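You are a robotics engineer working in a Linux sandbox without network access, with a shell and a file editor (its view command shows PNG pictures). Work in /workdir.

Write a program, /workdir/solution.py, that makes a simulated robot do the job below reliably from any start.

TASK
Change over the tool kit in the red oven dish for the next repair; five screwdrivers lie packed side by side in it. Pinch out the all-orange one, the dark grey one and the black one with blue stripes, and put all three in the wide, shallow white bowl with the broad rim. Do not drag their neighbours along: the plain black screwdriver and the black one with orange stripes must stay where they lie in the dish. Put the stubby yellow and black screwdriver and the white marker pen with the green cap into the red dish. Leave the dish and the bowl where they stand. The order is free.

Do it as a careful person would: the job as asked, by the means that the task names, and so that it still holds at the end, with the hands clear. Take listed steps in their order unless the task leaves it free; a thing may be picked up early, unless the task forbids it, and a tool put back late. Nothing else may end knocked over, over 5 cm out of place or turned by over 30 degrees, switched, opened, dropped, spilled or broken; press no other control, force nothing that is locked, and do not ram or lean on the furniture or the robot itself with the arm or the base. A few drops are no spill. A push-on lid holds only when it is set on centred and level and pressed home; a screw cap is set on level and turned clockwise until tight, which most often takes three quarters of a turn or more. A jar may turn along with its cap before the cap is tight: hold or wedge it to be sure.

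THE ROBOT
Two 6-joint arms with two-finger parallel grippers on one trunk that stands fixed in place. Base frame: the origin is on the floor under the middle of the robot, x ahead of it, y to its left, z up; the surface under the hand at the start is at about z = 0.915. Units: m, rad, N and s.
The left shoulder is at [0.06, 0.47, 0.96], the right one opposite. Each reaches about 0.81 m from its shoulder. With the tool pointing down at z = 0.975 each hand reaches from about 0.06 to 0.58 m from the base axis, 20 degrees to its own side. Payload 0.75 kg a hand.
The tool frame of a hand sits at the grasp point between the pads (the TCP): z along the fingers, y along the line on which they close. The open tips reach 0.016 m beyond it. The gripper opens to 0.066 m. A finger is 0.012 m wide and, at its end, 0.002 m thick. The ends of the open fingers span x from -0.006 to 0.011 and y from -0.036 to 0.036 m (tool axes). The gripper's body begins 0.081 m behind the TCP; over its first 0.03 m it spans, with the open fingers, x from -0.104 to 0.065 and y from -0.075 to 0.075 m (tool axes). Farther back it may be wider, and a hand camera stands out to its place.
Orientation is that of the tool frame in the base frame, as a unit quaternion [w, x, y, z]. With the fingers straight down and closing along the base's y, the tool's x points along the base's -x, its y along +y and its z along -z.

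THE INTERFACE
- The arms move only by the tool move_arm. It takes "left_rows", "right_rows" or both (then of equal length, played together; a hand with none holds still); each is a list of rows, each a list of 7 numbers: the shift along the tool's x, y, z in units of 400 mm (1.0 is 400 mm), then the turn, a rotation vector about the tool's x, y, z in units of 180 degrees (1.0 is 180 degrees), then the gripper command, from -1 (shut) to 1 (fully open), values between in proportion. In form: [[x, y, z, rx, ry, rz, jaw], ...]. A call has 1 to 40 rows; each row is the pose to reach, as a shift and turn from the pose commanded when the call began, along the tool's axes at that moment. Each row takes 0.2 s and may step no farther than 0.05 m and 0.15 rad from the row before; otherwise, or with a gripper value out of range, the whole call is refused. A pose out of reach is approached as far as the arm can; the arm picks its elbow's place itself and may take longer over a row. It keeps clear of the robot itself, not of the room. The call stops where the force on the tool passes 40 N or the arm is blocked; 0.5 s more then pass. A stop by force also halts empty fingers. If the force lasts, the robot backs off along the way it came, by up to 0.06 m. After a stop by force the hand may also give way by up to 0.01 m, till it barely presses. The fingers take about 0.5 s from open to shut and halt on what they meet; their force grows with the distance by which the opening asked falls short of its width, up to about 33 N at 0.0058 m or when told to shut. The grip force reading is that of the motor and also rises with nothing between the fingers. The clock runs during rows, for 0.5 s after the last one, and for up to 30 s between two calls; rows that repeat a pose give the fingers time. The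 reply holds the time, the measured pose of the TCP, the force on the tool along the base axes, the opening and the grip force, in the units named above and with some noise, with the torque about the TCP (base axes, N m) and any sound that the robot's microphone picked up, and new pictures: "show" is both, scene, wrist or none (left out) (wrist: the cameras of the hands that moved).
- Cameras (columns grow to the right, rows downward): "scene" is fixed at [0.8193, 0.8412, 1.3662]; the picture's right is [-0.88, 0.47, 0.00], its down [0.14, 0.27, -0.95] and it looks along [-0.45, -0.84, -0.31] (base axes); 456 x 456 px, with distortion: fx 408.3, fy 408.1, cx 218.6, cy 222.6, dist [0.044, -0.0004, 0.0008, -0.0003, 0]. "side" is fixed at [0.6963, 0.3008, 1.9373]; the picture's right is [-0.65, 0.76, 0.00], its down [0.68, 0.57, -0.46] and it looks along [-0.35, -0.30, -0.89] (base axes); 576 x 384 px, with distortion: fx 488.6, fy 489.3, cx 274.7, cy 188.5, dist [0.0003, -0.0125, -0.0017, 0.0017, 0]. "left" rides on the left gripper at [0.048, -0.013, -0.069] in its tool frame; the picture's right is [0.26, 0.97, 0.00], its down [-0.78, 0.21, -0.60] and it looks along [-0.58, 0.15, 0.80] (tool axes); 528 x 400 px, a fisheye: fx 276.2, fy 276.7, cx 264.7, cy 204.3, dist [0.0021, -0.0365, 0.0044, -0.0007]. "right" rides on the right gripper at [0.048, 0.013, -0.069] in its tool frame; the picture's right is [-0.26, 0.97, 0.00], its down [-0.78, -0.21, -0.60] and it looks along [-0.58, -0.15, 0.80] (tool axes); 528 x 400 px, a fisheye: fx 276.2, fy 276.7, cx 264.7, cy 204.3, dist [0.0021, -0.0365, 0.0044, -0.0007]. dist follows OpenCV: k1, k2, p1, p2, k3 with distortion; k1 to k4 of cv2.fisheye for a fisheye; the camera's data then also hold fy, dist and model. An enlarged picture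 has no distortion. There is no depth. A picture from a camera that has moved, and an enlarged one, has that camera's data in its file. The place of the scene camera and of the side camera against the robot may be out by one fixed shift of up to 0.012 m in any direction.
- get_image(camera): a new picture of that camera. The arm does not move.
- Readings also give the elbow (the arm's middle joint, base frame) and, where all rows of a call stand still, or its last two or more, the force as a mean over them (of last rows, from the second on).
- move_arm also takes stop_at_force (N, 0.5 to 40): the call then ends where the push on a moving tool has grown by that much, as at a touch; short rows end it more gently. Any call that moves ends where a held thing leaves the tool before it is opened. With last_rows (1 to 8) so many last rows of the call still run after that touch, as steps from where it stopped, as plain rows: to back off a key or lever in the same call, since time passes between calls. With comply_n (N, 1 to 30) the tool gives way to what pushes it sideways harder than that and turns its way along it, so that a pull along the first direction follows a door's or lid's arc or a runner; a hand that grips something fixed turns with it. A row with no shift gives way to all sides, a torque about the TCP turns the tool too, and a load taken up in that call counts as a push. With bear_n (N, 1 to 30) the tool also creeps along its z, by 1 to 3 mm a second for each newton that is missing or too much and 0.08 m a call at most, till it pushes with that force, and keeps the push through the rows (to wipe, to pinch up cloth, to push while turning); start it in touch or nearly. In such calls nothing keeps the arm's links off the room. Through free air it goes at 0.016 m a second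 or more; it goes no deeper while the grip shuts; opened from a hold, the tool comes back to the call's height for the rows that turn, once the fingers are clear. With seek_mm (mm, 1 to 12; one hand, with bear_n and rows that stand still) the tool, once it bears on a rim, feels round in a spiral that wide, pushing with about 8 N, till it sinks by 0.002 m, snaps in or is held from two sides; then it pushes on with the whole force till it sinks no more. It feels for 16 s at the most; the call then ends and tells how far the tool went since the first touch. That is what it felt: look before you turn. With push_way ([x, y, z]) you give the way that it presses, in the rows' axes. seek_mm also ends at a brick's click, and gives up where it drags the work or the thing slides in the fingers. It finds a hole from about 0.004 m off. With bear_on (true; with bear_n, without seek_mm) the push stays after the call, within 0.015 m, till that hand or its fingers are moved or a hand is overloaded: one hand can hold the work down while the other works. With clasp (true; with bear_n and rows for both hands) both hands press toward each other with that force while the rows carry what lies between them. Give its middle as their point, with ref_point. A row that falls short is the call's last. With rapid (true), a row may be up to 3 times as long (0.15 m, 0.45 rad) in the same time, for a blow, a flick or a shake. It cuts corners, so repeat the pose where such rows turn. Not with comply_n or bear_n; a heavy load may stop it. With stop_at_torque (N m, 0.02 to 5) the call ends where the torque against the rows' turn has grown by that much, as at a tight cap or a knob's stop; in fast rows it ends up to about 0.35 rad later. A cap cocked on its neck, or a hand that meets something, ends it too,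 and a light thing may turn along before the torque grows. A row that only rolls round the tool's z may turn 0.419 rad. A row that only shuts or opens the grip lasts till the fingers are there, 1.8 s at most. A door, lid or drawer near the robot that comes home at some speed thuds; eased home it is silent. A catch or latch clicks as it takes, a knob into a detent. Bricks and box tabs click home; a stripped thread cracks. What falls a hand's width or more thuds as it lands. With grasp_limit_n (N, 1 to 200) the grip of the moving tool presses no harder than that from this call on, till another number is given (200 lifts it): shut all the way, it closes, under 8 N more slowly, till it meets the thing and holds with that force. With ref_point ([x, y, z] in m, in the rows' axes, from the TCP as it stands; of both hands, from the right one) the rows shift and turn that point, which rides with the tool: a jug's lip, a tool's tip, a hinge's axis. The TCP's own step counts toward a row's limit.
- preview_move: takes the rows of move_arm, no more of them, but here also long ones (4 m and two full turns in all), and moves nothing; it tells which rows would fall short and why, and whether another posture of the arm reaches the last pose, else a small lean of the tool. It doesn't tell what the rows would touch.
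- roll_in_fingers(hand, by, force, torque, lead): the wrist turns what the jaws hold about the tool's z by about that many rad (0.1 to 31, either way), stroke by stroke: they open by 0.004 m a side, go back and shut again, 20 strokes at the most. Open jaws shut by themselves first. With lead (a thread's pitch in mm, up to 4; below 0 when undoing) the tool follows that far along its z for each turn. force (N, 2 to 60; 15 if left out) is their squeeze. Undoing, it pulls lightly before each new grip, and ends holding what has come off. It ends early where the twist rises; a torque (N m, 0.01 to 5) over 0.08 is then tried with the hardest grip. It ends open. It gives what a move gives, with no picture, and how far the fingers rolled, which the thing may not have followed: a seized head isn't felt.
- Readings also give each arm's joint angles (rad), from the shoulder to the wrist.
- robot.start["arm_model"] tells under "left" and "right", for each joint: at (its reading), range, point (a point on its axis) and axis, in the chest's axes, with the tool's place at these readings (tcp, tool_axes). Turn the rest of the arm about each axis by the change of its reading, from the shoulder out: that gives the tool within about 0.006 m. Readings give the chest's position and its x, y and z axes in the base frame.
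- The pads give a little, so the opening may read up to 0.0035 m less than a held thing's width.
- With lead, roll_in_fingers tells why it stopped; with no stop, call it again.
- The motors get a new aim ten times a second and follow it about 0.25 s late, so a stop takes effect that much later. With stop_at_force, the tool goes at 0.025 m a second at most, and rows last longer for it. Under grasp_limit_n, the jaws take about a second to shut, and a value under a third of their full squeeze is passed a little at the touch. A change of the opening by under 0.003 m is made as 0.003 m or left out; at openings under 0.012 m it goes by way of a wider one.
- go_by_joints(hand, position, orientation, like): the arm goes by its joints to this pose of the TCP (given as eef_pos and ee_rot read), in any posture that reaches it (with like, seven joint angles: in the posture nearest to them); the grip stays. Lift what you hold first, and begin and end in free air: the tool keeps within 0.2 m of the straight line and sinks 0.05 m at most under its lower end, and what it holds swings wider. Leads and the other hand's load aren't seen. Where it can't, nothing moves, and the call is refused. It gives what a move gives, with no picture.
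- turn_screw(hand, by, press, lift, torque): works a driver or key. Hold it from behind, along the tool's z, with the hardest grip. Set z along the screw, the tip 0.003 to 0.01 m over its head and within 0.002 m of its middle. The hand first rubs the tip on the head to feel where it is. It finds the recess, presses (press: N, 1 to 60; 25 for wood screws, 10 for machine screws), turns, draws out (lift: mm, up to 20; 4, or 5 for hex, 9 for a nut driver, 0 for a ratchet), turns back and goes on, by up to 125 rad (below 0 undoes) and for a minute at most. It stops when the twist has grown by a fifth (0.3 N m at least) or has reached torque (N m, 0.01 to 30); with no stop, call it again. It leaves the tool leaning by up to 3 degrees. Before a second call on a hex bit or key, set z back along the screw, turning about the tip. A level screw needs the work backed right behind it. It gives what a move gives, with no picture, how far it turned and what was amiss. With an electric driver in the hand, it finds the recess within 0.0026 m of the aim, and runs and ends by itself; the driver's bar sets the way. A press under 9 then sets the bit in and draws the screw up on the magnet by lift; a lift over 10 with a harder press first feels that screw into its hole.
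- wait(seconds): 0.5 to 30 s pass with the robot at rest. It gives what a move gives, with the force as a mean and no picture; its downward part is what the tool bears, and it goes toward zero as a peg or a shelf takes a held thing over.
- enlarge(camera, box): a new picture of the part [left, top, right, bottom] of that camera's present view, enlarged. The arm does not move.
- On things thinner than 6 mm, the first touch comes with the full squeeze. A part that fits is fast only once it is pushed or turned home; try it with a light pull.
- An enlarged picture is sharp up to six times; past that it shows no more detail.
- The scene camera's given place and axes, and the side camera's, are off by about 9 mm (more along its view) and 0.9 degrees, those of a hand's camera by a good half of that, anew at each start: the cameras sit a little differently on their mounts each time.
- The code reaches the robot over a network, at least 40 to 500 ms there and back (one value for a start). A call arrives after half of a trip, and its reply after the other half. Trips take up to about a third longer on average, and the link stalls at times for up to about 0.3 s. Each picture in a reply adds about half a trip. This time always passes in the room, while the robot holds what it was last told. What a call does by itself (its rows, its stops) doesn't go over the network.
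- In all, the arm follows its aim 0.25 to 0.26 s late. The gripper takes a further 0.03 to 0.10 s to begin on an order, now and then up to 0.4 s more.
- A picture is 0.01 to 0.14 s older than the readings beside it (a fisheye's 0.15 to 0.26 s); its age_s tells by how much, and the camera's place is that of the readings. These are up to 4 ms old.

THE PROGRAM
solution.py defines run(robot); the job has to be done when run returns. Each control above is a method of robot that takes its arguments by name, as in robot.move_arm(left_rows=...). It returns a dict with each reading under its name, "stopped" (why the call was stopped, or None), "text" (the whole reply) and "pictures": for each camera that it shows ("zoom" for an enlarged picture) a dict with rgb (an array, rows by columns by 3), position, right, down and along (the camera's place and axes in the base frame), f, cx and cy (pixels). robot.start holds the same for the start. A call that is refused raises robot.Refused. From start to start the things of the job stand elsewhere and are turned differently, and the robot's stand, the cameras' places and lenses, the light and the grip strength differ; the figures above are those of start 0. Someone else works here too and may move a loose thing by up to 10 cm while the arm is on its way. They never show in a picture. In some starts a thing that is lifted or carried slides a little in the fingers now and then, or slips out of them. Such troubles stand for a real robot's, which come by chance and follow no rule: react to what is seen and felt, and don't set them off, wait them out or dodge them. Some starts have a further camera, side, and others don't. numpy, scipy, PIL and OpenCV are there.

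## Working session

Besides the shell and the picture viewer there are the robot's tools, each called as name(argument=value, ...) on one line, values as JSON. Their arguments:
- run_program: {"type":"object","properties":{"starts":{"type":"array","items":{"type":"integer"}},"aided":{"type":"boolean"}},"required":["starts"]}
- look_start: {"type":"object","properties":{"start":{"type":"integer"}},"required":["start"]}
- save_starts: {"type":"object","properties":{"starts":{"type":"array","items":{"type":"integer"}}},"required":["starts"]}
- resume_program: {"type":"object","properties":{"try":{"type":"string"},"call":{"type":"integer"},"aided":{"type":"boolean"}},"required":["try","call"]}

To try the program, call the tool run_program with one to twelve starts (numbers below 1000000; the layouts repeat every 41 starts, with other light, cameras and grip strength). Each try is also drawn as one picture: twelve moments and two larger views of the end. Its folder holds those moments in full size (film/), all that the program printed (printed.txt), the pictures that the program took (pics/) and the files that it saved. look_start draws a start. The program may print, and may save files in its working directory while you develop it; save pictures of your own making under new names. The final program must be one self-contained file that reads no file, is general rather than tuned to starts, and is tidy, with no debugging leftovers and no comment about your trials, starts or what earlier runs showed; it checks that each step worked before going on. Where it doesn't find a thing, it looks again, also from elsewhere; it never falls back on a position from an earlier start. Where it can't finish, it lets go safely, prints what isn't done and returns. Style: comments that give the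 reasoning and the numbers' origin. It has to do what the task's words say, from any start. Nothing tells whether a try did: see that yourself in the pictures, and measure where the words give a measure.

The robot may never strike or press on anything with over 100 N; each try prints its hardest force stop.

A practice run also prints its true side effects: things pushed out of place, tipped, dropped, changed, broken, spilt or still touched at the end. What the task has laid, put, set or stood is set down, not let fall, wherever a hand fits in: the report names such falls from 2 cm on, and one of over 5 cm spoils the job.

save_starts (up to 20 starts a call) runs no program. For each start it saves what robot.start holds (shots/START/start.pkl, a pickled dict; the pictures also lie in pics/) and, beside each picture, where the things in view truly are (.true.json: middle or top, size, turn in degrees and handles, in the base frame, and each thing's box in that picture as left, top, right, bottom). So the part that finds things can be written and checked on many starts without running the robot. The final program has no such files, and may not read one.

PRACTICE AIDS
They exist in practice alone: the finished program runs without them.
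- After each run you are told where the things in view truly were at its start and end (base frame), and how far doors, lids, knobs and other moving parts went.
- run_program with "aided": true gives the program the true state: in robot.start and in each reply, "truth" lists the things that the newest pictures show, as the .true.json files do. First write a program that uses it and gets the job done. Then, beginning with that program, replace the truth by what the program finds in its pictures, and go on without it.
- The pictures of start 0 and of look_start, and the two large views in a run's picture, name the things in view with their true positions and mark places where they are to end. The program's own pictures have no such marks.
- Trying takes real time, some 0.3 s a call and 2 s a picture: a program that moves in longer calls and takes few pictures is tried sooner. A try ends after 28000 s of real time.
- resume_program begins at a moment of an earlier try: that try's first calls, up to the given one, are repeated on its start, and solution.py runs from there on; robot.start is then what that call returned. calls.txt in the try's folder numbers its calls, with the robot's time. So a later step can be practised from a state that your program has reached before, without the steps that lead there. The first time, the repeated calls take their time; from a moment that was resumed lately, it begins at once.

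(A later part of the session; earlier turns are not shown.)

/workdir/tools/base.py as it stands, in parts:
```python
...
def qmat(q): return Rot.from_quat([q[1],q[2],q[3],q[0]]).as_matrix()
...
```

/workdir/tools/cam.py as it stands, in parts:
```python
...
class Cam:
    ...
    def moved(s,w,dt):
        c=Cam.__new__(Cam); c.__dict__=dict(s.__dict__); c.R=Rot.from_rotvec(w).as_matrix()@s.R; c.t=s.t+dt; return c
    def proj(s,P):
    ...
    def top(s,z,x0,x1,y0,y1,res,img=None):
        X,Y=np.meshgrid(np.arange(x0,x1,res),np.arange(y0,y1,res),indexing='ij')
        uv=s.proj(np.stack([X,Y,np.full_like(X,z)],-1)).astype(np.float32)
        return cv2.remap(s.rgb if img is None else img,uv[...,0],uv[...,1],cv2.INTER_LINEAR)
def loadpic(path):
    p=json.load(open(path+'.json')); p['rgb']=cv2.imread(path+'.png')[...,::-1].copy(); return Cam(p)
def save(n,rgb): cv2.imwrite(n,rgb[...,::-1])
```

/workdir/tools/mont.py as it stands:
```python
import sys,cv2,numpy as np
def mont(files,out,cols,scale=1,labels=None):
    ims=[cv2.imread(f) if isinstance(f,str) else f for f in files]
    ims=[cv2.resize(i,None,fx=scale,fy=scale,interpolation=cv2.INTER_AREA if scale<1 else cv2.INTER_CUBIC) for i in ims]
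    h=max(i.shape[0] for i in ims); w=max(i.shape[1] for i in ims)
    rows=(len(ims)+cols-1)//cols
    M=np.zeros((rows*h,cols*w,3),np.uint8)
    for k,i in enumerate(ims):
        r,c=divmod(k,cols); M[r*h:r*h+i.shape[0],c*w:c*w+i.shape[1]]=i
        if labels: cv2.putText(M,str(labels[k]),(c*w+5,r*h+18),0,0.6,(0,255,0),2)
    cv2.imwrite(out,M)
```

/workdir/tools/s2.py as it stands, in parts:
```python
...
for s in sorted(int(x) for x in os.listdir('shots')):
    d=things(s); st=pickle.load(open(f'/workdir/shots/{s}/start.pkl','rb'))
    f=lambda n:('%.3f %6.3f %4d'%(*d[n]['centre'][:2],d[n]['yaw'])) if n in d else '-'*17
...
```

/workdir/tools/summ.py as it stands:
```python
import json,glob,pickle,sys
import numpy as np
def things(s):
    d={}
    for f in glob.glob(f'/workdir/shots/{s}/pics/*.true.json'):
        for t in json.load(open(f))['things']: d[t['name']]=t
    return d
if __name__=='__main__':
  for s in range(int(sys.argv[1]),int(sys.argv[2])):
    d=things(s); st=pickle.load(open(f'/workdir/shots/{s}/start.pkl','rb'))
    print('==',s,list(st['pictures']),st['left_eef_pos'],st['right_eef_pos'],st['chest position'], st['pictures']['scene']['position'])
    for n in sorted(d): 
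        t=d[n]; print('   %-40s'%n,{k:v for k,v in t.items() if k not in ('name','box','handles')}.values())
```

View /workdir/view/a.png

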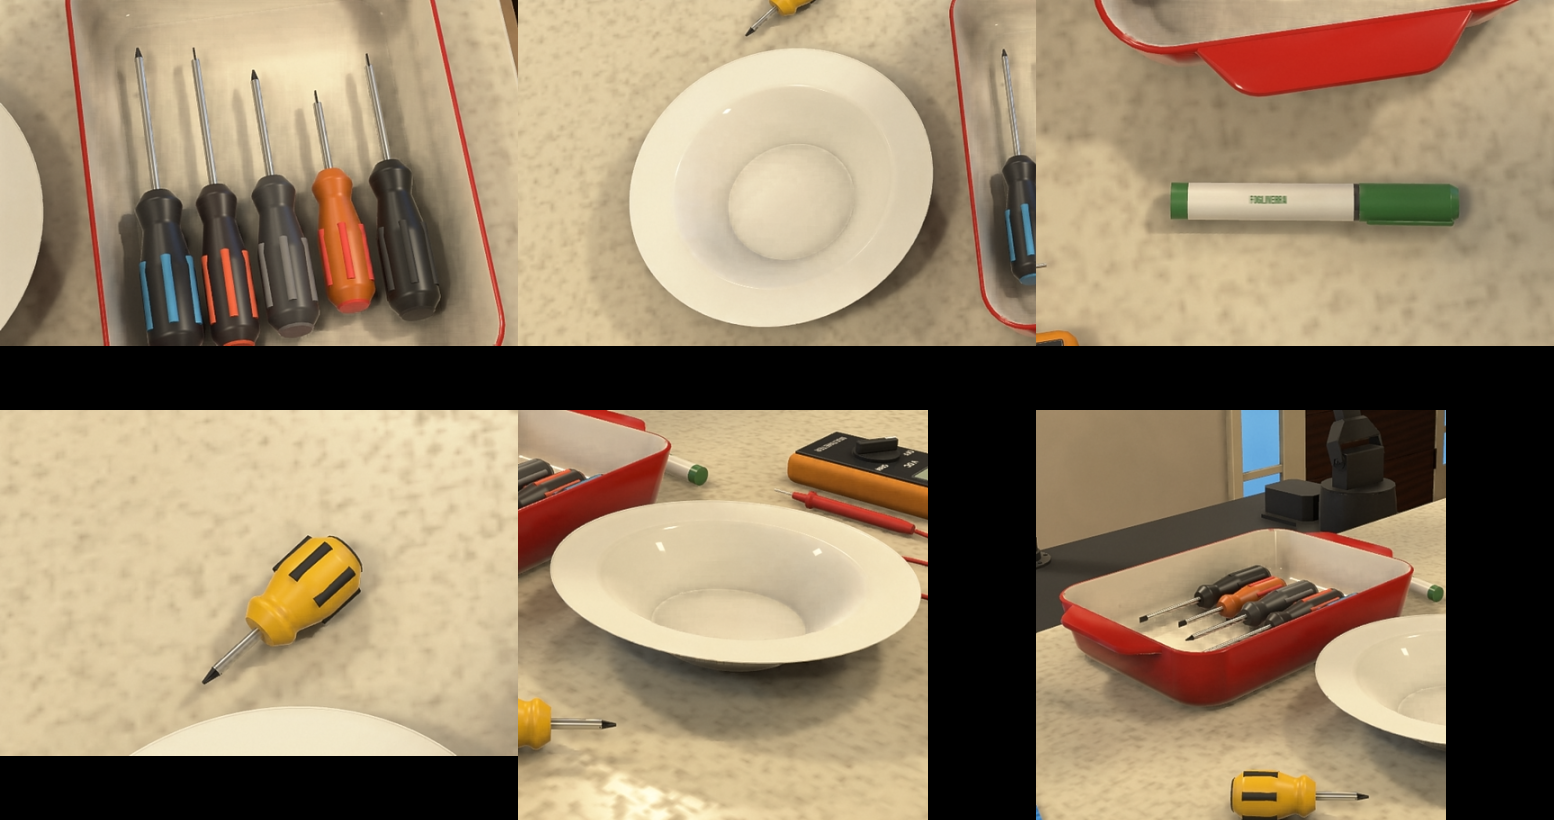

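View /workdir/view/b.png

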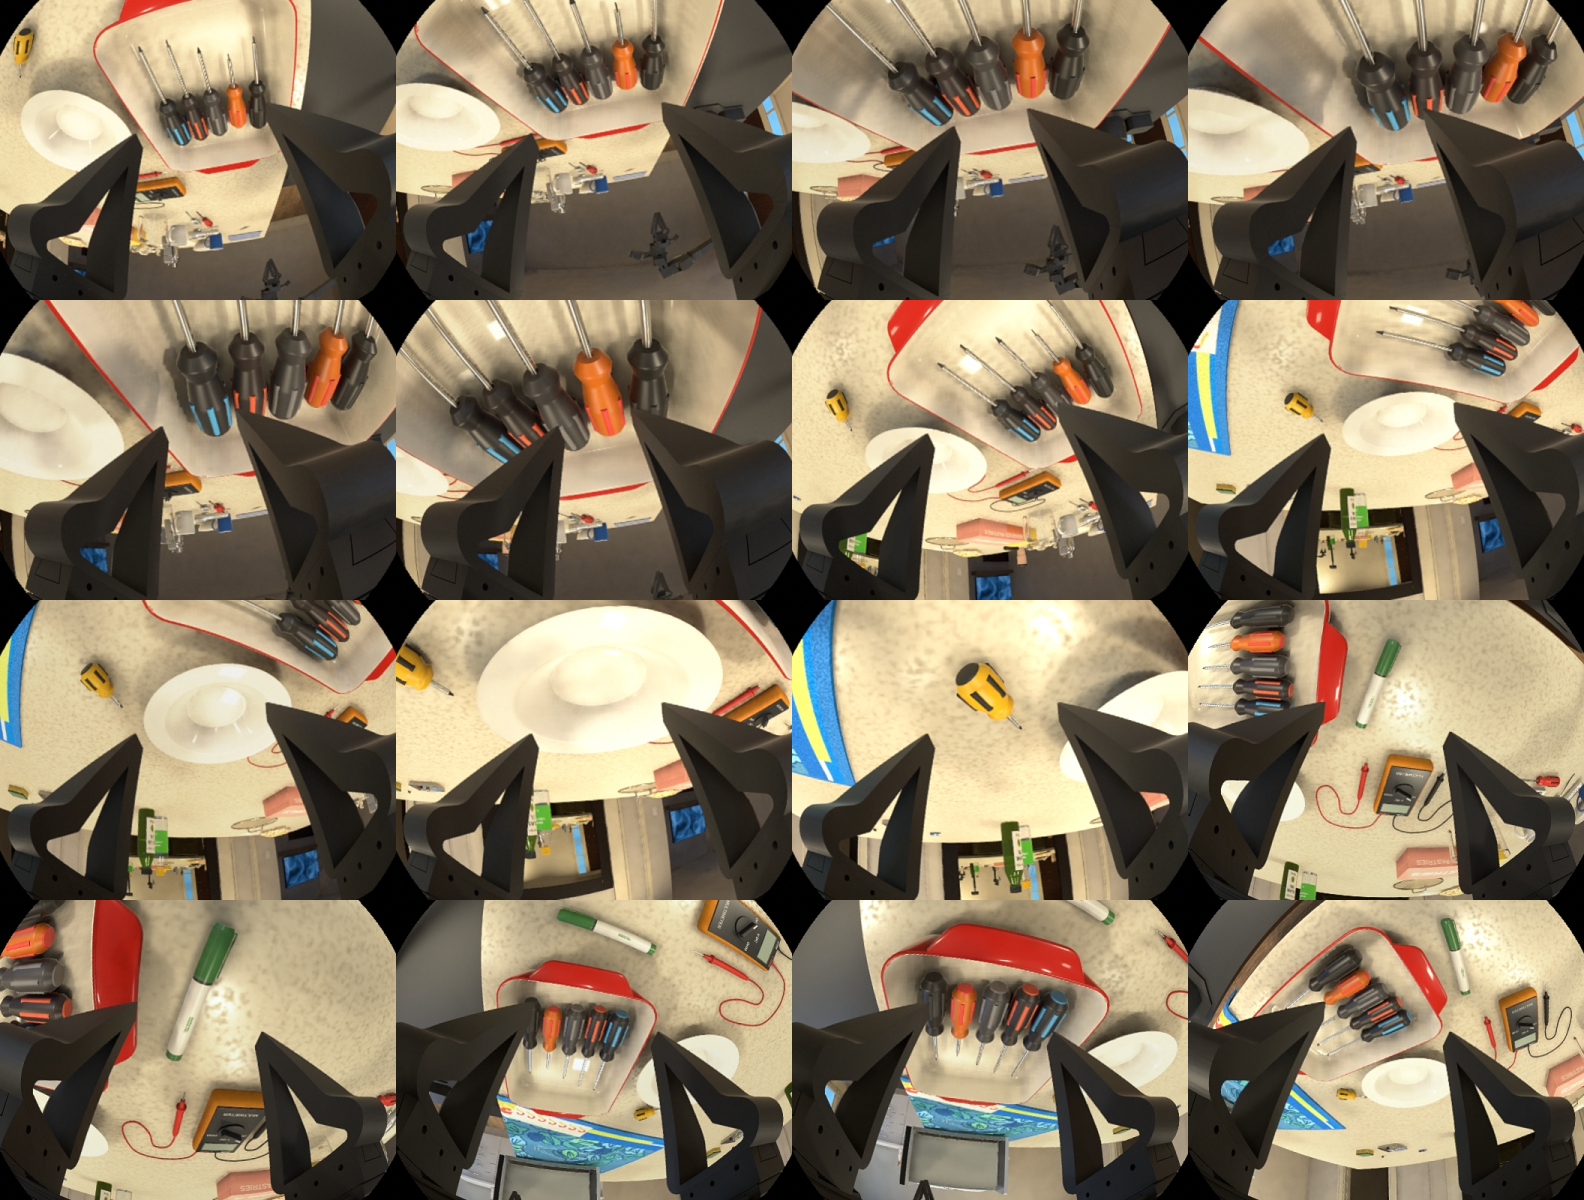

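```bash
cd /workdir; cat > tools/rim.py <<'E'
from cam import *
def rrect(a,b,r,n=240):
    # rounded rectangle: points and tangents (long axis = local x)
    P=[];T=[]
    segs=[]
    per=4*(a-r)+4*(b-r)+2*np.pi*r
    for k,(sx,sy) in enumerate([(1,1),(-1,1),(-1,-1),(1,-1)]):
        ang=(k+(np.arange(12)+.5)/12)*np.pi/2
        N=np.c_[np.cos(ang),np.sin(ang)]; P.append([sx*(a-r),sy*(b-r)]+r*N); T.append(N)
    for s in (1,-1):
        t=np.linspace(-1,1,54); P.append(np.c_[t*(a-r),s*b+0*t]); T.append(np.c_[0*t,s+0*t])
        t=np.linspace(-1,1,36); P.append(np.c_[s*a+0*t,t*(b-r)]); T.append(np.c_[s+0*t,0*t])
    return np.vstack(P),np.vstack(T)
def redness(rgb):
    f=rgb.astype(np.float32); return (f[...,0]-f[...,1]-np.maximum(f[...,1]-f[...,2],0)*0.7)
def samp(img,uv):
    sh=uv.shape[:-1]; m=uv.reshape(-1,sh[-1],2).astype(np.float32)
    return cv2.remap(img,m[...,0],m[...,1],cv2.INTER_LINEAR,borderValue=np.nan).reshape(sh+img.shape[2:])
def fit(cam,D,shape,free_shape=False,ranges=(30,20,12,8,5,3,3),mode='inner',sig=(0.08,0.02)):
    red=redness(cam.rgb); G=cam.rgb[...,1].astype(np.float32)
    def model(x):
        c=cam.moved(x[:3],x[3:6]); P,N=rrect(*(shape+x[6:9])); 
        W=lambda P:np.c_[D[0]+P[:,1],D[1]-P[:,0],np.full(len(P),0.975)]
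        return c.proj(W(P)),c.proj(W(P+N*1e-3)),c.proj(W(P+N@[[0,1],[-1,0]]*1e-3))
    x=np.zeros(9); S=np.r_[[sig[0]]*3,[sig[1]]*3,[0.01 if free_shape else 1e-7]*3]
    for L in ranges:
        u,un,ut=model(x); t=ut-u; n=t@[[0,1],[-1,0]]; n/=np.linalg.norm(n,axis=1,keepdims=True)+1e-9; n*=np.sign(((un-u)*n).sum(1))[:,None]
        s=np.arange(-L-3,L+3.01,0.5); pr=samp(red,u[:,None]+s[None,:,None]*n[:,None]); g=samp(G,u[:,None]+s[None,:,None]*n[:,None])
        gr=np.nan_to_num(np.roll(pr,-2,1)-np.roll(pr,2,1)); ok=(np.roll(g,6,1)>90)&(np.roll(pr,6,1)<20); gr=gr*ok; gr[:,:6]=0; gr[:,-6:]=0
        k=np.argmax(np.minimum(gr,40)*1.0+0.1*gr-np.abs(s)*10/L,1); i=np.arange(len(k)); k=np.clip(k,1,len(s)-2)
        for _ in range(3): k=np.clip(k+np.argmax(np.c_[gr[i,k-1],gr[i,k],gr[i,k+1]],1)-1,1,len(s)-2)
        a,b,c=gr[i,k-1],gr[i,k],gr[i,k+1]; d=s[k]+0.5*np.clip(0.5*(a-c)/np.minimum(a-2*b+c,-1e-6),-1,1)
        good=b>15; tgt=u+d[:,None]*n
        for _ in range(3):
            u0=model(x)[0]; r=((tgt-u0)*n).sum(1)
            J=np.stack([((model(x+e*1e-5)[0]-u0)*n).sum(1)/1e-5 for e in np.eye(9)],1)
            w=good/(1+(r/(L/4))**2)**2/ (max(1,L/3))**2
            H=J.T@(w[:,None]*J)+np.diag(1/S**2); x=x+np.linalg.solve(H,J.T@(w*r)-x/S**2)
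    inl=good&(np.abs(r)<1)
    return x,inl.sum(),np.sqrt(np.mean(r[inl]**2)),np.sqrt(np.diag(np.linalg.inv(H))),model(x)[0],inl
E
cat > /tmp/a.py <<'E'
import sys; sys.path.insert(0,'tools')
from rim import *
from summ import things
for s in range(4):
    D=things(s)['oven dish']['centre']
    for f in ['002_zoom','008_zoom']:
        c=loadpic(f'runs/005_start{s}/pics/{f}')
        x,n,rms,sd,u,inl=fit(c,D,np.array([0.147,0.107,0.035]),True,sig=(0.015,0.008))
        print(s,f,np.degrees(x[:3]).round(2),(x[3:6]*1e3).round(1),x[6:]+[0.147,0.107,0.035],n,round(rms,2))
    c=loadpic(f'runs/005_start{s}/pics/002_zoom')
    x,n,rms,sd,u,inl=fit(c,D,np.array([0.147,0.107,0.035]),True,sig=(0.015,0.008))
    if s==3:
        im=c.moved(x[:3],x[3:6]).top(0.975,D[0]-0.12,D[0]+0.12,D[1]-0.19,D[1]+0.19,0.00025); save('view/a.png',im)
        r=redness(im); 
        print('x prof',[(round(-0.12+i*0.00025,4),int(r[i,500:1000].mean())) for i in list(range(30,66,3))+list(range(895,930,3))])
        print('y prof',[(round(-0.19+i*0.00025,4),int(r[440:520,i].mean())) for i in list(range(40,72,4))+list(range(150,190,4))+list(range(1330,1370,4))+list(range(1450,1480,4))])
E
python3 /tmp/a.py
```

```text
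0 002_zoom [-0.27  0.24  0.61] [-4.8 -3.   2.6] [0.1471 0.1066 0.0324] 213 0.18
0 008_zoom [-0.32  0.09  0.25] [-1.1 -2.1  6. ] [0.1478 0.1061 0.0319] 175 0.22
1 002_zoom [ 0.41  0.47 -0.44] [-7.4  0.8  1.4] [0.1462 0.1061 0.0325] 228 0.17
1 008_zoom [-0.5  -0.26  0.41] [-11.1  -0.6   9.7] [0.146  0.105  0.0315] 187 0.22
2 002_zoom [-0.65 -0.22 -0.2 ] [ 3.  -1.1  0.3] [0.1477 0.1068 0.0327] 228 0.21
2 008_zoom [-0.93  0.15 -0.3 ] [-1.4 -2.5 -0.6] [0.1456 0.1054 0.0305] 182 0.18
3 002_zoom [ 0.42 -0.05  0.17] [ 1.4  2.1 -0.1] [0.1449 0.105  0.0323] 228 0.16
3 008_zoom [-0.22 -0.    0.1 ] [ 0.3 -0.2  0.5] [0.1466 0.1066 0.0324] 36 0.14
x prof [(-0.1125, -4), (-0.1117, -4), (-0.111, -3), (-0.1103, -1), (-0.1095, 5), (-0.1087, 21), (-0.108, 44), (-0.1072, 63), (-0.1065, 68), (-0.1057, 55), (-0.105, 33), (-0.1042, 13), (0.1038, 9), (0.1045, 29), (0.1053, 57), (0.106, 82), (0.1068, 90), (0.1075, 77), (0.1083, 50), (0.109, 24), (0.1098, 7), (0.1105, 0), (0.1113, -1), (0.112, -2)]
y prof [(-0.18, -4), (-0.179, -3), (-0.178, -4), (-0.177, -4), (-0.176, -4), (-0.175, -3), (-0.174, -2), (-0.173, 8), (-0.1525, 116), (-0.1515, 116), (-0.1505, 115), (-0.1495, 114), (-0.1485, 113), (-0.1475, 109), (-0.1465, 96), (-0.1455, 68), (-0.1445, 33), (-0.1435, 6), (0.1425, -2), (0.1435, 10), (0.1445, 42), (0.1455, 84), (0.1465, 114), (0.1475, 129), (0.1485, 135), (0.1495, 135), (0.1505, 135), (0.1515, 134), (0.1725, 53), (0.1735, 16), (0.1745, 0), (0.1755, -3), (0.1765, -3), (0.1775, -3), (0.1785, -4), (0.1795, -3)]
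```

```bash
cd /workdir; cat > /tmp/a.py <<'E'
import sys; sys.path.insert(0,'tools')
from rim import *
from summ import things
from base import qmat
out={}
for s in range(4):
    D=things(s)['oven dish']['centre']
    log=pickle.load(open(f'runs/005_start{s}/log.pkl','rb'))
    for tag,rep in log:
        for h in ('right','left'):
            if h in rep['pictures'] and tag in ('start','r','l','rb','lp'):
                c=Cam(rep['pictures'][h])
                x,n,rms,sd,u,inl=fit(c,D,np.array([0.1463,0.1063,0.032]),sig=(0.06,0.015))
                if n<60: continue
                p=np.array(rep[h+'_eef_pos']); R=qmat(rep[h+'_ee_rot'])
                dR=Rot.from_rotvec(x[:3]).as_matrix(); pt=c.t+x[3:6]+dR@(p-c.t)
                print(s,h[0],tag[:2].ljust(2),'q',np.round(np.delete(rep[h+'_joint angles'],2),2),'w',np.degrees(x[:3]).round(1),'wT',np.degrees(R.T@x[:3]).round(1),'dp',((pt-p)*1e3).round(1),n,'%.2f'%rms,'sd %.1f %.1f'%(np.degrees(sd[:3].max()),sd[3:6].max()*1e3))
                out.setdefault((s,h),[]).append((rep[h+'_joint angles'],p,R,c.t,x,sd,rep[h+'_force']))
pickle.dump(out,open('view/err.pkl','wb'))
E
python3 /tmp/a.py | sed 's/  */ /g' | grep -E '^[01] '
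```

```text
0 r st q [1.04 0.24 0.91 0. 2.01 1.04] w [ 0.5 -3.5 1.8] wT [-0.5 -3.5 -1.7] dp [ 0.2 0.8 -2.8] 119 0.29 sd 0.4 3.1
0 r r q [0.96 0.44 0.51 0. 2.19 0.96] w [-0.2 -3.6 1.2] wT [ 0.2 -3.6 -1.2] dp [-6.8 3.6 -3.5] 163 0.37 sd 0.4 2.8
0 r r q [ 0.9 0.63 0.28 -0.04 2.2 0.87] w [-0.7 -3.3 1. ] wT [ 0.7 -3.3 -1.1] dp [-5. 3.9 -1.7] 191 0.35 sd 0.3 1.9
0 r r q [ 0.68 0.61 0.34 -0. 2.21 -0.61] w [-0.6 -3. 0.4] wT [ 3.1 -0.3 -0.4] dp [-1.1 4.9 -4.4] 167 0.22 sd 0.5 2.3
0 r r q [ 0.49 0.24 1.09 0.31 1.63 -1.03] w [-1.3 -3.1 1.4] wT [ 2.4 1.3 -2.4] dp [ 1.1 3.2 -4.2] 147 0.27 sd 0.4 1.9
0 r r q [ 0.46 0.18 1.46 0.66 1.23 -1.26] w [-1.1 -3.6 1.8] wT [ 1.6 1.1 -3.6] dp [-0.8 -0.6 -6.7] 130 0.23 sd 0.4 1.5
0 r r q [ 0.58 0.28 1.47 0.66 1.04 -1.24] w [-0.9 -3.6 2.2] wT [ 1.3 0.9 -4. ] dp [-1.2 0.4 -5.6] 99 0.20 sd 0.5 1.9
0 r r q [ 0.51 0.53 1.15 0.67 1.17 -1.24] w [-1.2 -4. 1.8] wT [ 1.9 1.3 -3.9] dp [-4. -3.1 -5.1] 63 0.20 sd 1.0 8.8
0 r r q [ 0.71 0.35 1.4 0.44 1.11 -1. ] w [-0.4 -3.4 2.5] wT [ 1.8 0.5 -3.8] dp [ 0.9 -0.3 -3.5] 61 0.17 sd 0.4 3.0
0 r r q [ 0.6 0.17 1.26 0.16 1.4 -0.45] w [-0.9 -3. 2.1] wT [ 2.2 -0.7 -3. ] dp [ 3. 1.5 -2.4] 132 0.18 sd 0.5 1.9
0 r r q [ 0.62 0.05 1.45 -0.06 1.11 0.12] w [-1.7 -3.4 2.3] wT [ 1.6 -2.2 -3.6] dp [ 3.8 2.7 -1.2] 108 0.20 sd 0.7 5.2
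0 r rb q [0.57 0.49 0.74 0. 1.54 0. ] w [-1.5 -3.6 1.6] wT [ 2.4 -2.3 -2.6] dp [ 0.3 1.6 -2.5] 88 0.22 sd 1.8 7.0
0 l l q [ 0.71 0.7 0.26 0.14 2.08 -0.72] w [1. 1.8 2.1] wT [ 1.4 1.1 -2.3] dp [-3. -2.8 -0.4] 160 0.25 sd 0.3 2.1
0 l l q [ 0.71 0.43 1.02 0.33 1.44 -0.86] w [-0.3 2.1 0.7] wT [ 1.6 -0.4 -1.5] dp [ 2.9 -4.8 2.1] 150 0.35 sd 0.2 0.8
0 l l q [ 0.96 0.44 0.63 -0.03 1.86 0.16] w [-0. 0.5 1.1] wT [ 0.1 0.3 -1.2] dp [ 5.6 -1.4 -2.8] 150 0.27 sd 0.5 2.4
1 r st q [1.04 0.25 0.89 0. 2.01 1.04] w [-3.5 -3.7 -1.2] wT [ 3.5 -3.7 1.3] dp [0.9 6.7 7.9] 173 0.29 sd 0.4 2.7
1 l st q [ 1.04 0.19 0.98 -0. 1.99 1.03] w [ 3.7 -3. 0.8] wT [-3.7 -3. -0.8] dp [ 6.1 -5.1 -0.8] 161 0.28 sd 0.4 2.3
1 r r q [1.03 0.46 0.49 0. 2.19 1.03] w [-3.7 -3.3 -1.8] wT [ 3.7 -3.3 1.8] dp [-3.3 5.5 5.8] 185 0.31 sd 0.5 2.9
1 r r q [ 1.02 0.52 0.41 -0.01 2.19 1.01] w [-3.7 -2.9 -2. ] wT [ 3.7 -2.9 1.9] dp [-5.4 6.1 10.8] 188 0.27 sd 0.4 2.7
1 r r q [ 0.78 0.57 0.4 -0. 2.18 -0.78] w [-2.4 -3.1 -1.9] wT [3.1 2.4 2. ] dp [-0.2 1. 7.7] 168 0.25 sd 0.5 2.6
1 r r q [ 0.66 0.2 1.16 0.27 1.58 -0.88] w [-3.2 -3.1 -0.6] wT [ 3.2 3.2 -0.4] dp [ 0.4 -4.8 2.3] 161 0.25 sd 0.4 1.8
1 r r q [ 0.63 0.12 1.54 0.62 1.11 -1.12] w [-3.3 -2.5 0.6] wT [ 1.5 3.3 -2.1] dp [-3. -7.8 -5. ] 140 0.26 sd 0.3 1.1
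1 r r q [ 0.74 0.25 1.52 0.63 0.94 -1.11] w [-2.8 -2.7 1.1] wT [ 1.3 2.8 -2.6] dp [ -4.2 -11.2 -3.8] 89 0.21 sd 0.5 2.0
1 r r q [ 0.64 0.47 1.23 0.63 1.06 -1.14] w [-3.4 -2.2 0.5] wT [ 1.4 3.4 -1.8] dp [-4.2 -4.9 -4. ] 68 0.19 sd 0.9 8.2
1 r r q [ 0.72 0.61 0.92 0.4 1.28 -0.9 ] w [-2.6 -2.5 0.3] wT [ 2.1 2.6 -1.5] dp [-0.5 -5.6 -1.4] 60 0.22 sd 1.2 9.0
1 r r q [ 0.78 0.14 1.3 0.1 1.36 -0.28] w [-2.7 -3. 0.1] wT [ 3.6 0.9 -1.4] dp [ 0.5 -4.5 3. ] 139 0.20 sd 0.6 2.4
1 r r q [ 0.81 0.04 1.47 -0.16 1.13 0.33] w [-2.6 -3.4 0.6] wT [ 3.1 -1.6 -2.5] dp [-2.1 -2.2 3.3] 116 0.24 sd 0.7 4.9
1 r rb q [0.66 0.43 0.84 0. 1.5 0. ] w [-1.3 -3.8 -0.3] wT [ 3.2 -2.2 -1. ] dp [-2.6 -4.9 -2.3] 94 0.26 sd 1.8 8.9
1 l l q [ 0.68 0.26 0.99 0.14 1.79 -0.84] w [ 4.3 -2.9 0.4] wT [-2.9 4.3 0.1] dp [ 2.3 -1.7 -6. ] 164 0.35 sd 0.3 1.5
1 l l q [ 0.7 0.15 1.41 0.33 1.33 -0.9 ] w [ 4.1 -3. -1.2] wT [-2.3 4.2 2.3] dp [ 1. -1.5 -10.7] 140 0.31 sd 0.2 0.8
1 l l q [ 1. 0.11 1.14 -0.04 1.69 0.19] w [ 2.9 -3.2 0.1] wT [-4.2 -0.2 0.8] dp [ 6.9 -0.8 -1.5] 149 0.22 sd 0.7 3.2
numpy/_core/fromnumeric.py:3860: RuntimeWarning: Mean of empty slice.
  return _methods._mean(a, axis=axis, dtype=dtype,
numpy/_core/_methods.py:144: RuntimeWarning: invalid value encountered in scalar divide
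  ret = ret.dtype.type(ret / rcount)
```

```bash
cd /workdir; sed -i 's/return x,inl.sum(),np.sqrt(np.mean(r\[inl\]\*\*2)),np.sqrt(np.diag(np.linalg.inv(H))),model(x)\[0\],inl/fit.H=(J.T@(w[:,None]*J))[:6,:6]; return x,inl.sum(),np.sqrt(np.mean(r[inl]**2)) if inl.any() else 9,np.sqrt(np.diag(np.linalg.inv(H))),model(x)[0],inl/' tools/rim.py
cat > /tmp/a.py <<'E'
import sys; sys.path.insert(0,'tools')
from rim import *
from summ import things
from base import qmat
from scipy.optimize import least_squares
def fk(m,q):
    R=np.eye(3); t=np.zeros(3); ax=[];pt=[]
    for a,p,d in zip(np.array(m['axis']),np.array(m['point']),np.array(q)-m['at']):
        ax.append(R@a); pt.append(R@p+t)
        r=Rot.from_rotvec(a*d).as_matrix(); t=t+R@(p-r@p); R=R@r
    return R@m['tcp']+t+[0,0,0.96],R@np.array(m['tool_axes']).T,np.array(ax),np.array(pt)+[0,0,0.96]
for s in range(4):
  D=things(s)['oven dish']['centre']
  log=pickle.load(open(f'runs/005_start{s}/log.pkl','rb')); am=log[0][1]['arm_model']
  for h in ('right',):
    obs=[]
    for tag,rep in log:
        if h in rep['pictures'] and tag in ('start','r','l','rb','lp'):
            c=Cam(rep['pictures'][h])
            x,n,rms,sd,u,inl=fit(c,D,np.array([0.1463,0.1063,0.032]),sig=(0.2,0.05))
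            if n<80: continue
            p=np.array(rep[h+'_eef_pos']); R=qmat(rep[h+'_ee_rot']); pf,Rf,ax,pt=fk(am[h],rep[h+'_joint angles'])
            obs.append((c,x[:6],np.linalg.cholesky(fit.H+np.eye(6)*1e-3).T,p,R,ax,pt,pf))
    print(s,h,len(obs),'fk err mm',np.abs([o[7]-o[3] for o in obs]).max()*1e3)
    def pred(th,o):
        c,x,L,p,R,ax,pt,_=o
        lever=np.array([np.cross((p+pt[5])/2-pt[j],[0,0,-1])@ax[j] for j in range(7)])
        dq=th[:7]+th[7:14]*lever
        w=dq@ax+R@th[14:17]+th[23:26]; dp=sum(dq[j]*np.cross(ax[j],p-pt[j]) for j in range(7))+th[17:20]
        return np.r_[w,dp+np.cross(w,c.t-p)+R@th[20:23]]
    for name,S in dict(const=np.r_[[1e-6]*14,[.008]*3,[.01]*3,[.004]*3,[.06]*3],joint=np.r_[[.04]*7,[1e-6]*7,[.008]*3,[.03]*3,[.004]*3,[1e-6]*3],sag=np.r_[[.04]*7,[.2]*7,[.008]*3,[.03]*3,[.004]*3,[1e-6]*3]).items():
        r=least_squares(lambda z:np.r_[np.concatenate([o[2]@(pred(z*S,o)-o[1]) for o in obs])/2,z],np.zeros(26))
        th=r.x*S
        print(' ',name,'cost %.1f'%r.cost,'dq',np.degrees(np.delete(th[:7],2)).round(1),'sag',th[[8,10,11,12]].round(3),'mount',np.degrees(th[14:17]).round(1),(th[20:23]*1e3).round(1),'off',(th[17:20]*1e3).round(1),'w',np.degrees(th[23:]).round(1))
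E
python3 /tmp/a.py | sed 's/  */ /g'
```

```text
0 right 10 fk err mm 0.8605001237025345
 const cost 704.4 dq [-0. 0. -0. -0. -0. -0.] sag [ 0. -0. 0. -0.] mount [-1.4 -0.8 -0.5] [ 3.9 -5.4 2.6] off [ 1.8 7.3 -0.3] w [-1.9 -2.4 0.7]
 joint cost 99.1 dq [ 1. 0.3 -0.8 -3. -1.1 -1.6] sag [-0. 0. -0. 0.] mount [ 0.2 -0.4 -0.1] [-0. -1.9 1.8] off [-7.7 1.5 -2.6] w [0. 0. 0.]
 sag cost 84.5 dq [ 1. 1.4 0.6 -3.3 -1.3 -1.6] sag [-0.035 -0.076 -0.139 0.033] mount [-0. -0.6 -0.1] [ 1.4 -2.8 -1.3] off [-8.2 3.9 -2.5] w [0. 0. 0.]
1 right 10 fk err mm 0.7555292933725255
 const cost 1041.5 dq [ 0. 0. 0. -0. -0. 0.] sag [ 0. 0. -0. 0.] mount [-1.1 -1.7 3.1] [ 8. -4.3 -13.2] off [ 5.1 8.3 -7.1] w [-4.7 -2.1 1.6]
 joint cost 199.2 dq [ 1.3 0.6 -0.7 -4.3 0.5 1. ] sag [-0. -0. 0. -0.] mount [ 0.7 -0.3 -0.1] [ 2.7 -1.2 -12.2] off [-1.5 4.6 -2.9] w [-0. 0. -0.]
 sag cost 159.0 dq [ 1.2 4.6 -1.8 -4.4 0.7 0.8] sag [-0.099 0.002 0.002 -0.019] mount [ 0.5 -0.8 -0. ] [ 3.9 -1.8 -13.9] off [-5.7 3.3 2.1] w [-0. 0. -0.]
2 right 10 fk err mm 0.8280908906772577
 const cost 312.0 dq [ 0. 0. -0. -0. -0. 0.] sag [ 0. -0. 0. -0.] mount [-0. -0.9 0.9] [ 5.8 -2.5 -2.6] off [1.8 3.4 0.3] w [-1.4 -0.9 1.1]
 joint cost 139.7 dq [ 0.7 -0. -0.7 -1.7 0.1 -0.2] sag [-0. -0. -0. 0.] mount [ 0.7 -0.4 0.1] [ 3.1 -0.9 -3.4] off [-1.9 0.8 -4. ] w [0. 0. 0.]
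 sag cost 116.2 dq [ 0.5 2.2 2.7 -2. -0.3 -0.3] sag [-0.06 -0.175 -0.059 0.182] mount [ 0.4 -1. 0.1] [ 5.9 -1.8 -4.4] off [-3.7 4. 3.4] w [0. 0. 0.]
3 right 10 fk err mm 0.7547406436623216
 const cost 1064.8 dq [ 0. 0. -0. -0. 0. -0.] sag [ 0. -0. 0. -0.] mount [-1.3 -1.3 -0.7] [ 3.2 -7.6 5.2] off [-3.8 3.8 3.6] w [-2.7 -0.8 0.8]
 joint cost 634.7 dq [ 0.6 2.2 -2.5 -2.1 1.8 -1. ] sag [-0. 0. -0. 0.] mount [-0.5 -0.8 -0.6] [ 1.5 -5.8 1.1] off [-6.4 3.7 7.3] w [0. 0. 0.]
 sag cost 527.6 dq [ 0.5 9.1 -5.1 -2.4 2.4 -1. ] sag [-0.169 0.021 -0.053 0.014] mount [-0.6 -1.5 -0.5] [ 2.9 -6.2 -2.9] off [-12.8 1.6 12.9] w [ 0. -0. 0.]
```

```bash
cd /workdir; cat > /tmp/a.py <<'E'
import sys,os; sys.path.insert(0,'tools')
from rim import *
from base import qmat
from mont import mont
# virtual pinhole views of the fingers in the tool frame
log=pickle.load(open('runs/004_start0/log.pkl','rb'))
ims=[]
for tag,rep in log:
    if tag in('a','jaw','g') and 'right' in rep['pictures'] and len(ims)<9:
        im=rep['pictures']['right']['rgb']
        if tag=='g' or rep['right_opening']>0.06:
            g=(255*(im/255.)**0.5).astype(np.uint8)
            g=cv2.resize(g[110:400,0:528],None,fx=2.5,fy=2.5,interpolation=cv2.INTER_CUBIC); ims.append(g[...,::-1].copy())
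mont(ims,'view/a.png',1)
E
python3 /tmp/a.py
```

```text
(no output)
```

View /workdir/view/a.png

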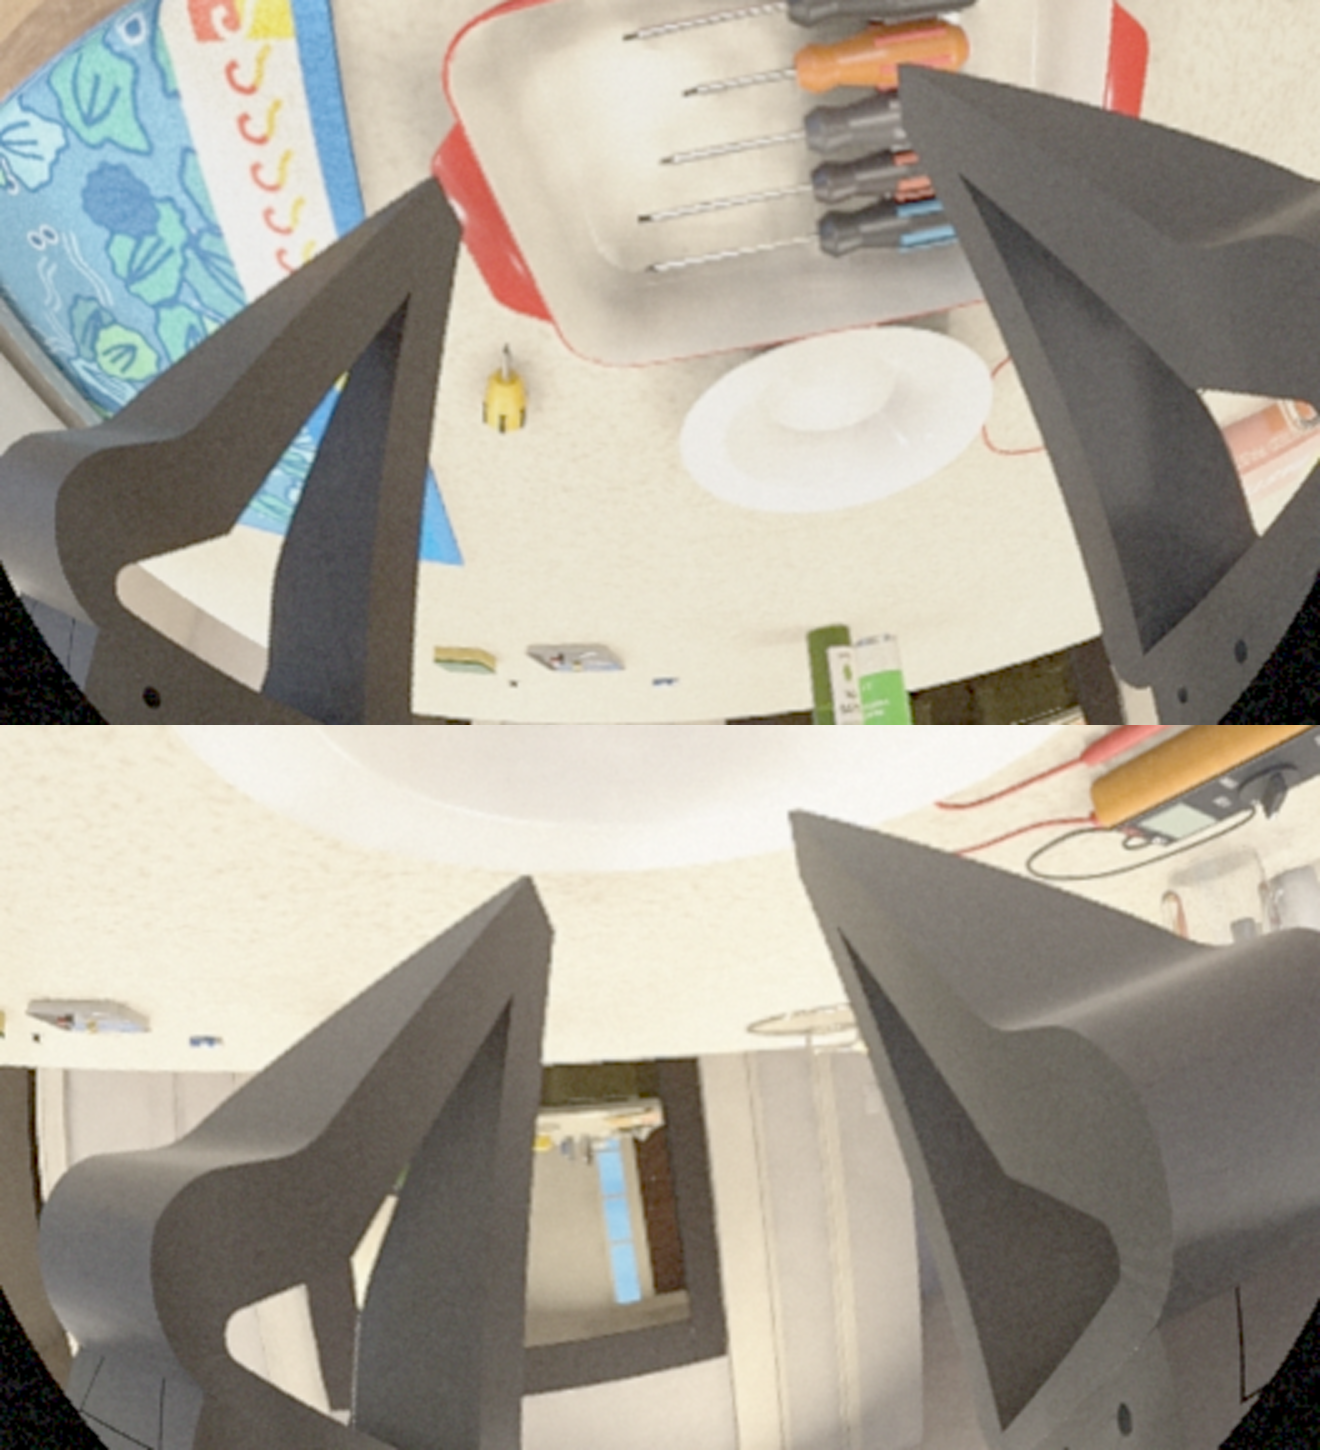

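```bash
cd /workdir; cat > /tmp/a.py <<'E'
import sys,os; sys.path.insert(0,'tools')
from rim import *
from base import qmat
st=pickle.load(open('shots/0/start.pkl','rb'))
c=Cam(st['pictures']['right']); p=np.array(st['right_eef_pos']); R=qmat(st['right_ee_rot'])
c.t=R.T@(c.t-p); c.R=R.T@c.R; print(c.t,c.R.T)
def tri(obs):
    A=np.zeros((3,3));b=np.zeros(3)
    for (u,v),off,side,op in obs:
        r=c.ray([(u+.5)/2.5-.5,(v-off+.5)/2.5-.5+110]); o=c.t-[0,side*op/2,0]
        M=np.eye(3)-np.outer(r,r); A+=M; b+=M@o
    return np.linalg.solve(A,b)*1e3
print('apex L',tri([((437,177),0,-1,.066),((528,877),725,-1,.036)]))
print('apex R',tri([((899,66),0,1,.066),((792,811),725,1,.036)]))
print('apex all',tri([((437,177),0,-1,.068),((528,877),725,-1,.038),((899,66),0,1,.066),((792,811),725,1,.036)]))
print('B all',tri([((461,230),0,-1,.066),((553,931),725,-1,.036),((904,125),0,1,.066),((799,875),725,1,.036)]))
print('knee L far',tri([((110,430),0,-1,.066),((182,1142),725,-1,.036)]))
print('knee L near',tri([((190,437),0,-1,.066),((322,1150),725,-1,.036)]))
print('knee R near',tri([((1168,243),0,1,.066),((990,1026),725,1,.036)]))
print('hole tip',tri([((409,293),0,-1,.07),((513,997),725,-1,.04),((959,173),0,1,.07),((838,926),725,1,.04)]))
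print('hole base R',tri([((1143,655),0,1,.066),((1003,1431),725,1,.036)]))
# where pixel rays meet the inner face plane
for u,v,off,side,op in [(412,700,0,-1,.066),(432,400,0,-1,.066),(461,230,0,-1,.066),(1118,680,0,1,.066),(1010,380,0,1,.066),(904,125,0,1,.066),(899,66,0,1,.066),(521,1400,725,-1,.036),(553,931,725,-1,.036)]:
    r=c.ray([(u+.5)/2.5-.5,(v-off+.5)/2.5-.5+110]); t=(side*op/2-c.t[1])/r[1]; print((u,v),(c.t+t*r)*1e3)
E
python3 /tmp/a.py
```

```text
[ 0.0481  0.0135 -0.0695] [[-0.2568  0.9665 -0.0004]
 [-0.7749 -0.2062 -0.5975]
 [-0.5775 -0.1532  0.8019]]
apex L [ 6.4098  0.5944 15.3925]
apex R [ 7.4251  2.6055 14.1867]
apex all [ 7.522   2.4842 13.5569]
B all [-1.3008  1.9726 12.2654]
knee L far [ 16.314  -23.7278 -38.2237]
knee L near [ 20.3393   0.4565 -43.9567]
knee R near [ 15.7628   8.8974 -38.5896]
hole tip [ 1.3775  1.9333 -4.9573]
hole base R [-19.0087   9.5039 -58.1766]
(412, 700) [-19.0499 -33.     -51.9224]
(432, 400) [ -9.7692 -33.     -14.0003]
(461, 230) [ -3.7986 -33.      15.6287]
(1118, 680) [ -2.7629  33.     -62.0901]
(1010, 380) [ -3.2938  33.     -31.6009]
(904, 125) [ 3.7969 33.      4.5902]
(899, 66) [12.1268 33.      4.2878]
(521, 1400) [-15.5155 -18.     -49.1187]
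(553, 931) [ -4.8369 -18.      17.9495]
```

```bash
cd /workdir; cat > tools/fing.py <<'E'
import sys,os; sys.path.insert(0,'tools')
from rim import *
from base import qmat
from scipy.optimize import least_squares
from scipy import sparse
def toolcam(rep,h):
    c=Cam(rep['pictures'][h]); p=np.array(rep[h+'_eef_pos']); R=qmat(rep[h+'_ee_rot'])
    c.t=R.T@(c.t-p); c.R=R.T@c.R; return c
SH=np.array([0.007,-0.004,0.002,0.016, 0.02,0.017,-0.017,-0.012,0.022,0.0,0.0])
def verts(sh,side,op):
    xn,xf,t,zt,Xn,Xno,Xf,Xfo,T,y0,y1=sh; zk=-0.035
    V=np.array([[xn,y0,zt],[xn,y0+t,zt],[xf,y0,zt],[xf,y0+t,zt],[Xn,y1,zk],[Xno,T,zk],[Xf,y1,zk],[Xfo,T,zk]])
    V[:,1]=side*(V[:,1]+op/2); return V
def edges(c,V):
    Q=(V-c.t)@c.R; m=(Q[:,:2]/Q[:,2:]).astype(np.float32); h=cv2.convexHull(m*1000,returnPoints=False)[:,0]
    W=[];E=[]
    for a,b in zip(h,np.roll(h,-1)):
        if a>=4 and b>=4: continue
        n=max(1,int(np.linalg.norm(V[a]-V[b])/0.0015))
        for f in (np.arange(n)+.5)/n:
            w=np.zeros(8); w[a]=1-f; w[b]=f; W.append(w); e=np.zeros(8); e[a]=-1; e[b]=1; E.append(e)
    return np.array(W),np.array(E)
def measure(c,sh,op,L):
    g=np.log(c.rgb.max(2).astype(np.float32)+20); out=[]
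    for side in (-1,1):
        V=verts(sh,side,op); W,E=edges(c,V); u=c.proj(W@V); t=c.proj(W@V+1e-3*E@V)-u; n=t@[[0,-1],[1,0]]; n/=np.linalg.norm(n,axis=1,keepdims=True)
        s=np.arange(-L-2,L+2.01,.5); pr=samp(g,u[:,None]+s[None,:,None]*n[:,None]); pr=np.exp(pr)
        gr=np.nan_to_num(np.roll(pr,-2,1)-np.roll(pr,2,1))*(np.roll(pr,5,1)<110); gr[:,:4]=0; gr[:,-4:]=0
        k=np.clip(np.argmax(gr,1),1,len(s)-2); i=np.arange(len(k)); a,b,cc=gr[i,k-1],gr[i,k],gr[i,k+1]; d=s[k]+0.5*np.clip(0.5*(a-cc)/np.minimum(a-2*b+cc,-1e-6),-1,1)
        ok=b>25; out.append((side,W[ok],(u+d[:,None]*n)[ok],n[ok]))
    return out
def resid(c,sh,op,ms): return np.concatenate([((c.proj(W@verts(sh,side,op))-u)*n).sum(1) for side,W,u,n in ms])
if __name__=='__main__':
    groups=[]
    for s in sorted(int(x) for x in os.listdir('shots')):
        st=pickle.load(open(f'shots/{s}/start.pkl','rb'))
        for h in ('left','right'):
            g=[(toolcam(st,h),st[h+'_opening'])]
            if s<4:
                for f in [f'runs/005_start{s}']+(['runs/004_start0'] if s==0 else []):
                    g+=[(toolcam(r,h),r[h+'_opening']) for t,r in pickle.load(open(f+'/log.pkl','rb')) if h in r['pictures'] and 0.01<r[h+'_opening']<0.06]
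            groups.append(g)
    sh=SH.copy(); M=np.zeros((len(groups),6)); S=np.r_[[.006]*3,[.003]*3]
    for L in (30,20,12,6,4,3,3):
        MS=[[measure(c.moved(m[:3],m[3:]),sh,op,L) for c,op in g] for g,m in zip(groups,M)]
        for it in range(3):
            A=np.diag(1/np.array([.003,.003,.001,.0003]+[.005]*5+[.001,.002])**2); b=A@(SH-sh); keep=[]; rr=[]
            for g,m,ms in zip(groups,M,MS):
                f=lambda z:np.concatenate([resid(c.moved(z[:3],z[3:6]),z[6:],op,k) for (c,op),k in zip(g,ms)])
                z=np.r_[m,sh]; r=f(z); J=np.stack([(f(z+e*1e-6)-r)/1e-6 for e in np.eye(17)],1); w=1/(1+(r/(L/4))**2)**2/max(1,L/3)**2
                H=J.T@(w[:,None]*J); gr=-J.T@(w*r); H[:6,:6]+=np.diag(1/S**2); gr[:6]-=m/S**2
                Hi=np.linalg.inv(H[:6,:6]); keep.append((Hi,H[:6,6:],gr[:6])); A+=H[6:,6:]-H[6:,:6]@Hi@H[:6,6:]; b+=gr[6:]-H[6:,:6]@Hi@gr[:6]; rr.append(np.median(np.abs(r)))
            d=np.linalg.solve(A,b)*(L<15); sh+=d
            for m,(Hi,B,g6) in zip(M,keep): m+=Hi@(g6-B@d)
        print(L,sh*1e3,'med',np.round(np.percentile(rr,[50,90,100]),2))
    print('mean L',M[::2].mean(0)*1e3,'\nmean R',M[1::2].mean(0)*1e3,'\nsd',M.std(0)*1e3); print(M[1:8:2]*1e3)
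    ims=[]
    for gi,k in ((1,0),(1,1),(3,0),(10,0)):
        c,op=groups[gi][k]; c=c.moved(M[gi,:3],M[gi,3:]); im=cv2.resize(c.rgb,None,fx=1.5,fy=1.5)
        for side in (-1,1):
            V=verts(sh,side,op); W,E=edges(c,V)
            for u in c.proj(W@V): cv2.circle(im,tuple(((u+.5)*1.5).astype(int)),1,(0,255,0),-1)
        ims.append(im[120:,:,::-1].copy())
    from mont import mont; mont(ims,'view/a.png',2)
E
python3 tools/fing.py
```

```text
30 [  7.  -4.   2.  16.  20.  17. -17. -12.  22.   0.   0.] med [ 2.09  7.45 17.93]
20 [  7.  -4.   2.  16.  20.  17. -17. -12.  22.   0.   0.] med [1.37 2.88 9.24]
12 [  8.5055  -1.2264   2.4588  16.0067  20.7894  19.0815 -19.1377 -12.      23.2655  -0.0209   4.7372] med [0.27 0.65 1.58]
6 [  8.6892  -1.1919   1.8929  15.9859  20.      19.1817 -19.1732 -12.      22.8518  -0.0531   4.8247] med [0.14 0.28 0.83]
4 [  8.6985  -1.2138   1.7742  15.9839  20.      19.2049 -19.1284 -12.      22.7897  -0.0085   4.8287] med [0.12 0.18 0.73]
3 [  8.6918  -1.2248   1.7589  15.9808  20.      19.1998 -19.1427 -12.      22.8045   0.0172   4.8534] med [0.11 0.15 0.62]
3 [  8.646   -1.2801   1.7745  16.0114  20.      19.1445 -19.217  -12.      22.9268   0.0616   4.9049] med [0.1  0.15 0.6 ]
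mean L [-0.0074  1.0155 -0.9372 -0.221  -0.0672  0.2694] 
mean R [-0.3755 -1.08   -0.081   0.1342  0.0223 -0.3193] 
sd [4.0886 4.3343 4.8396 4.1342 2.7758 4.7558]
[[-0.6648 -4.0193  4.9064  1.6471 -1.0777  1.6918]
 [12.2572  0.5933  5.5511  2.6596  1.908  -7.5829]
 [ 4.7621 -4.8264  4.2853  4.1236 -0.3119 -3.8153]
 [ 0.569   0.4723  5.5471 -1.1904 -0.4645  1.1084]]
```

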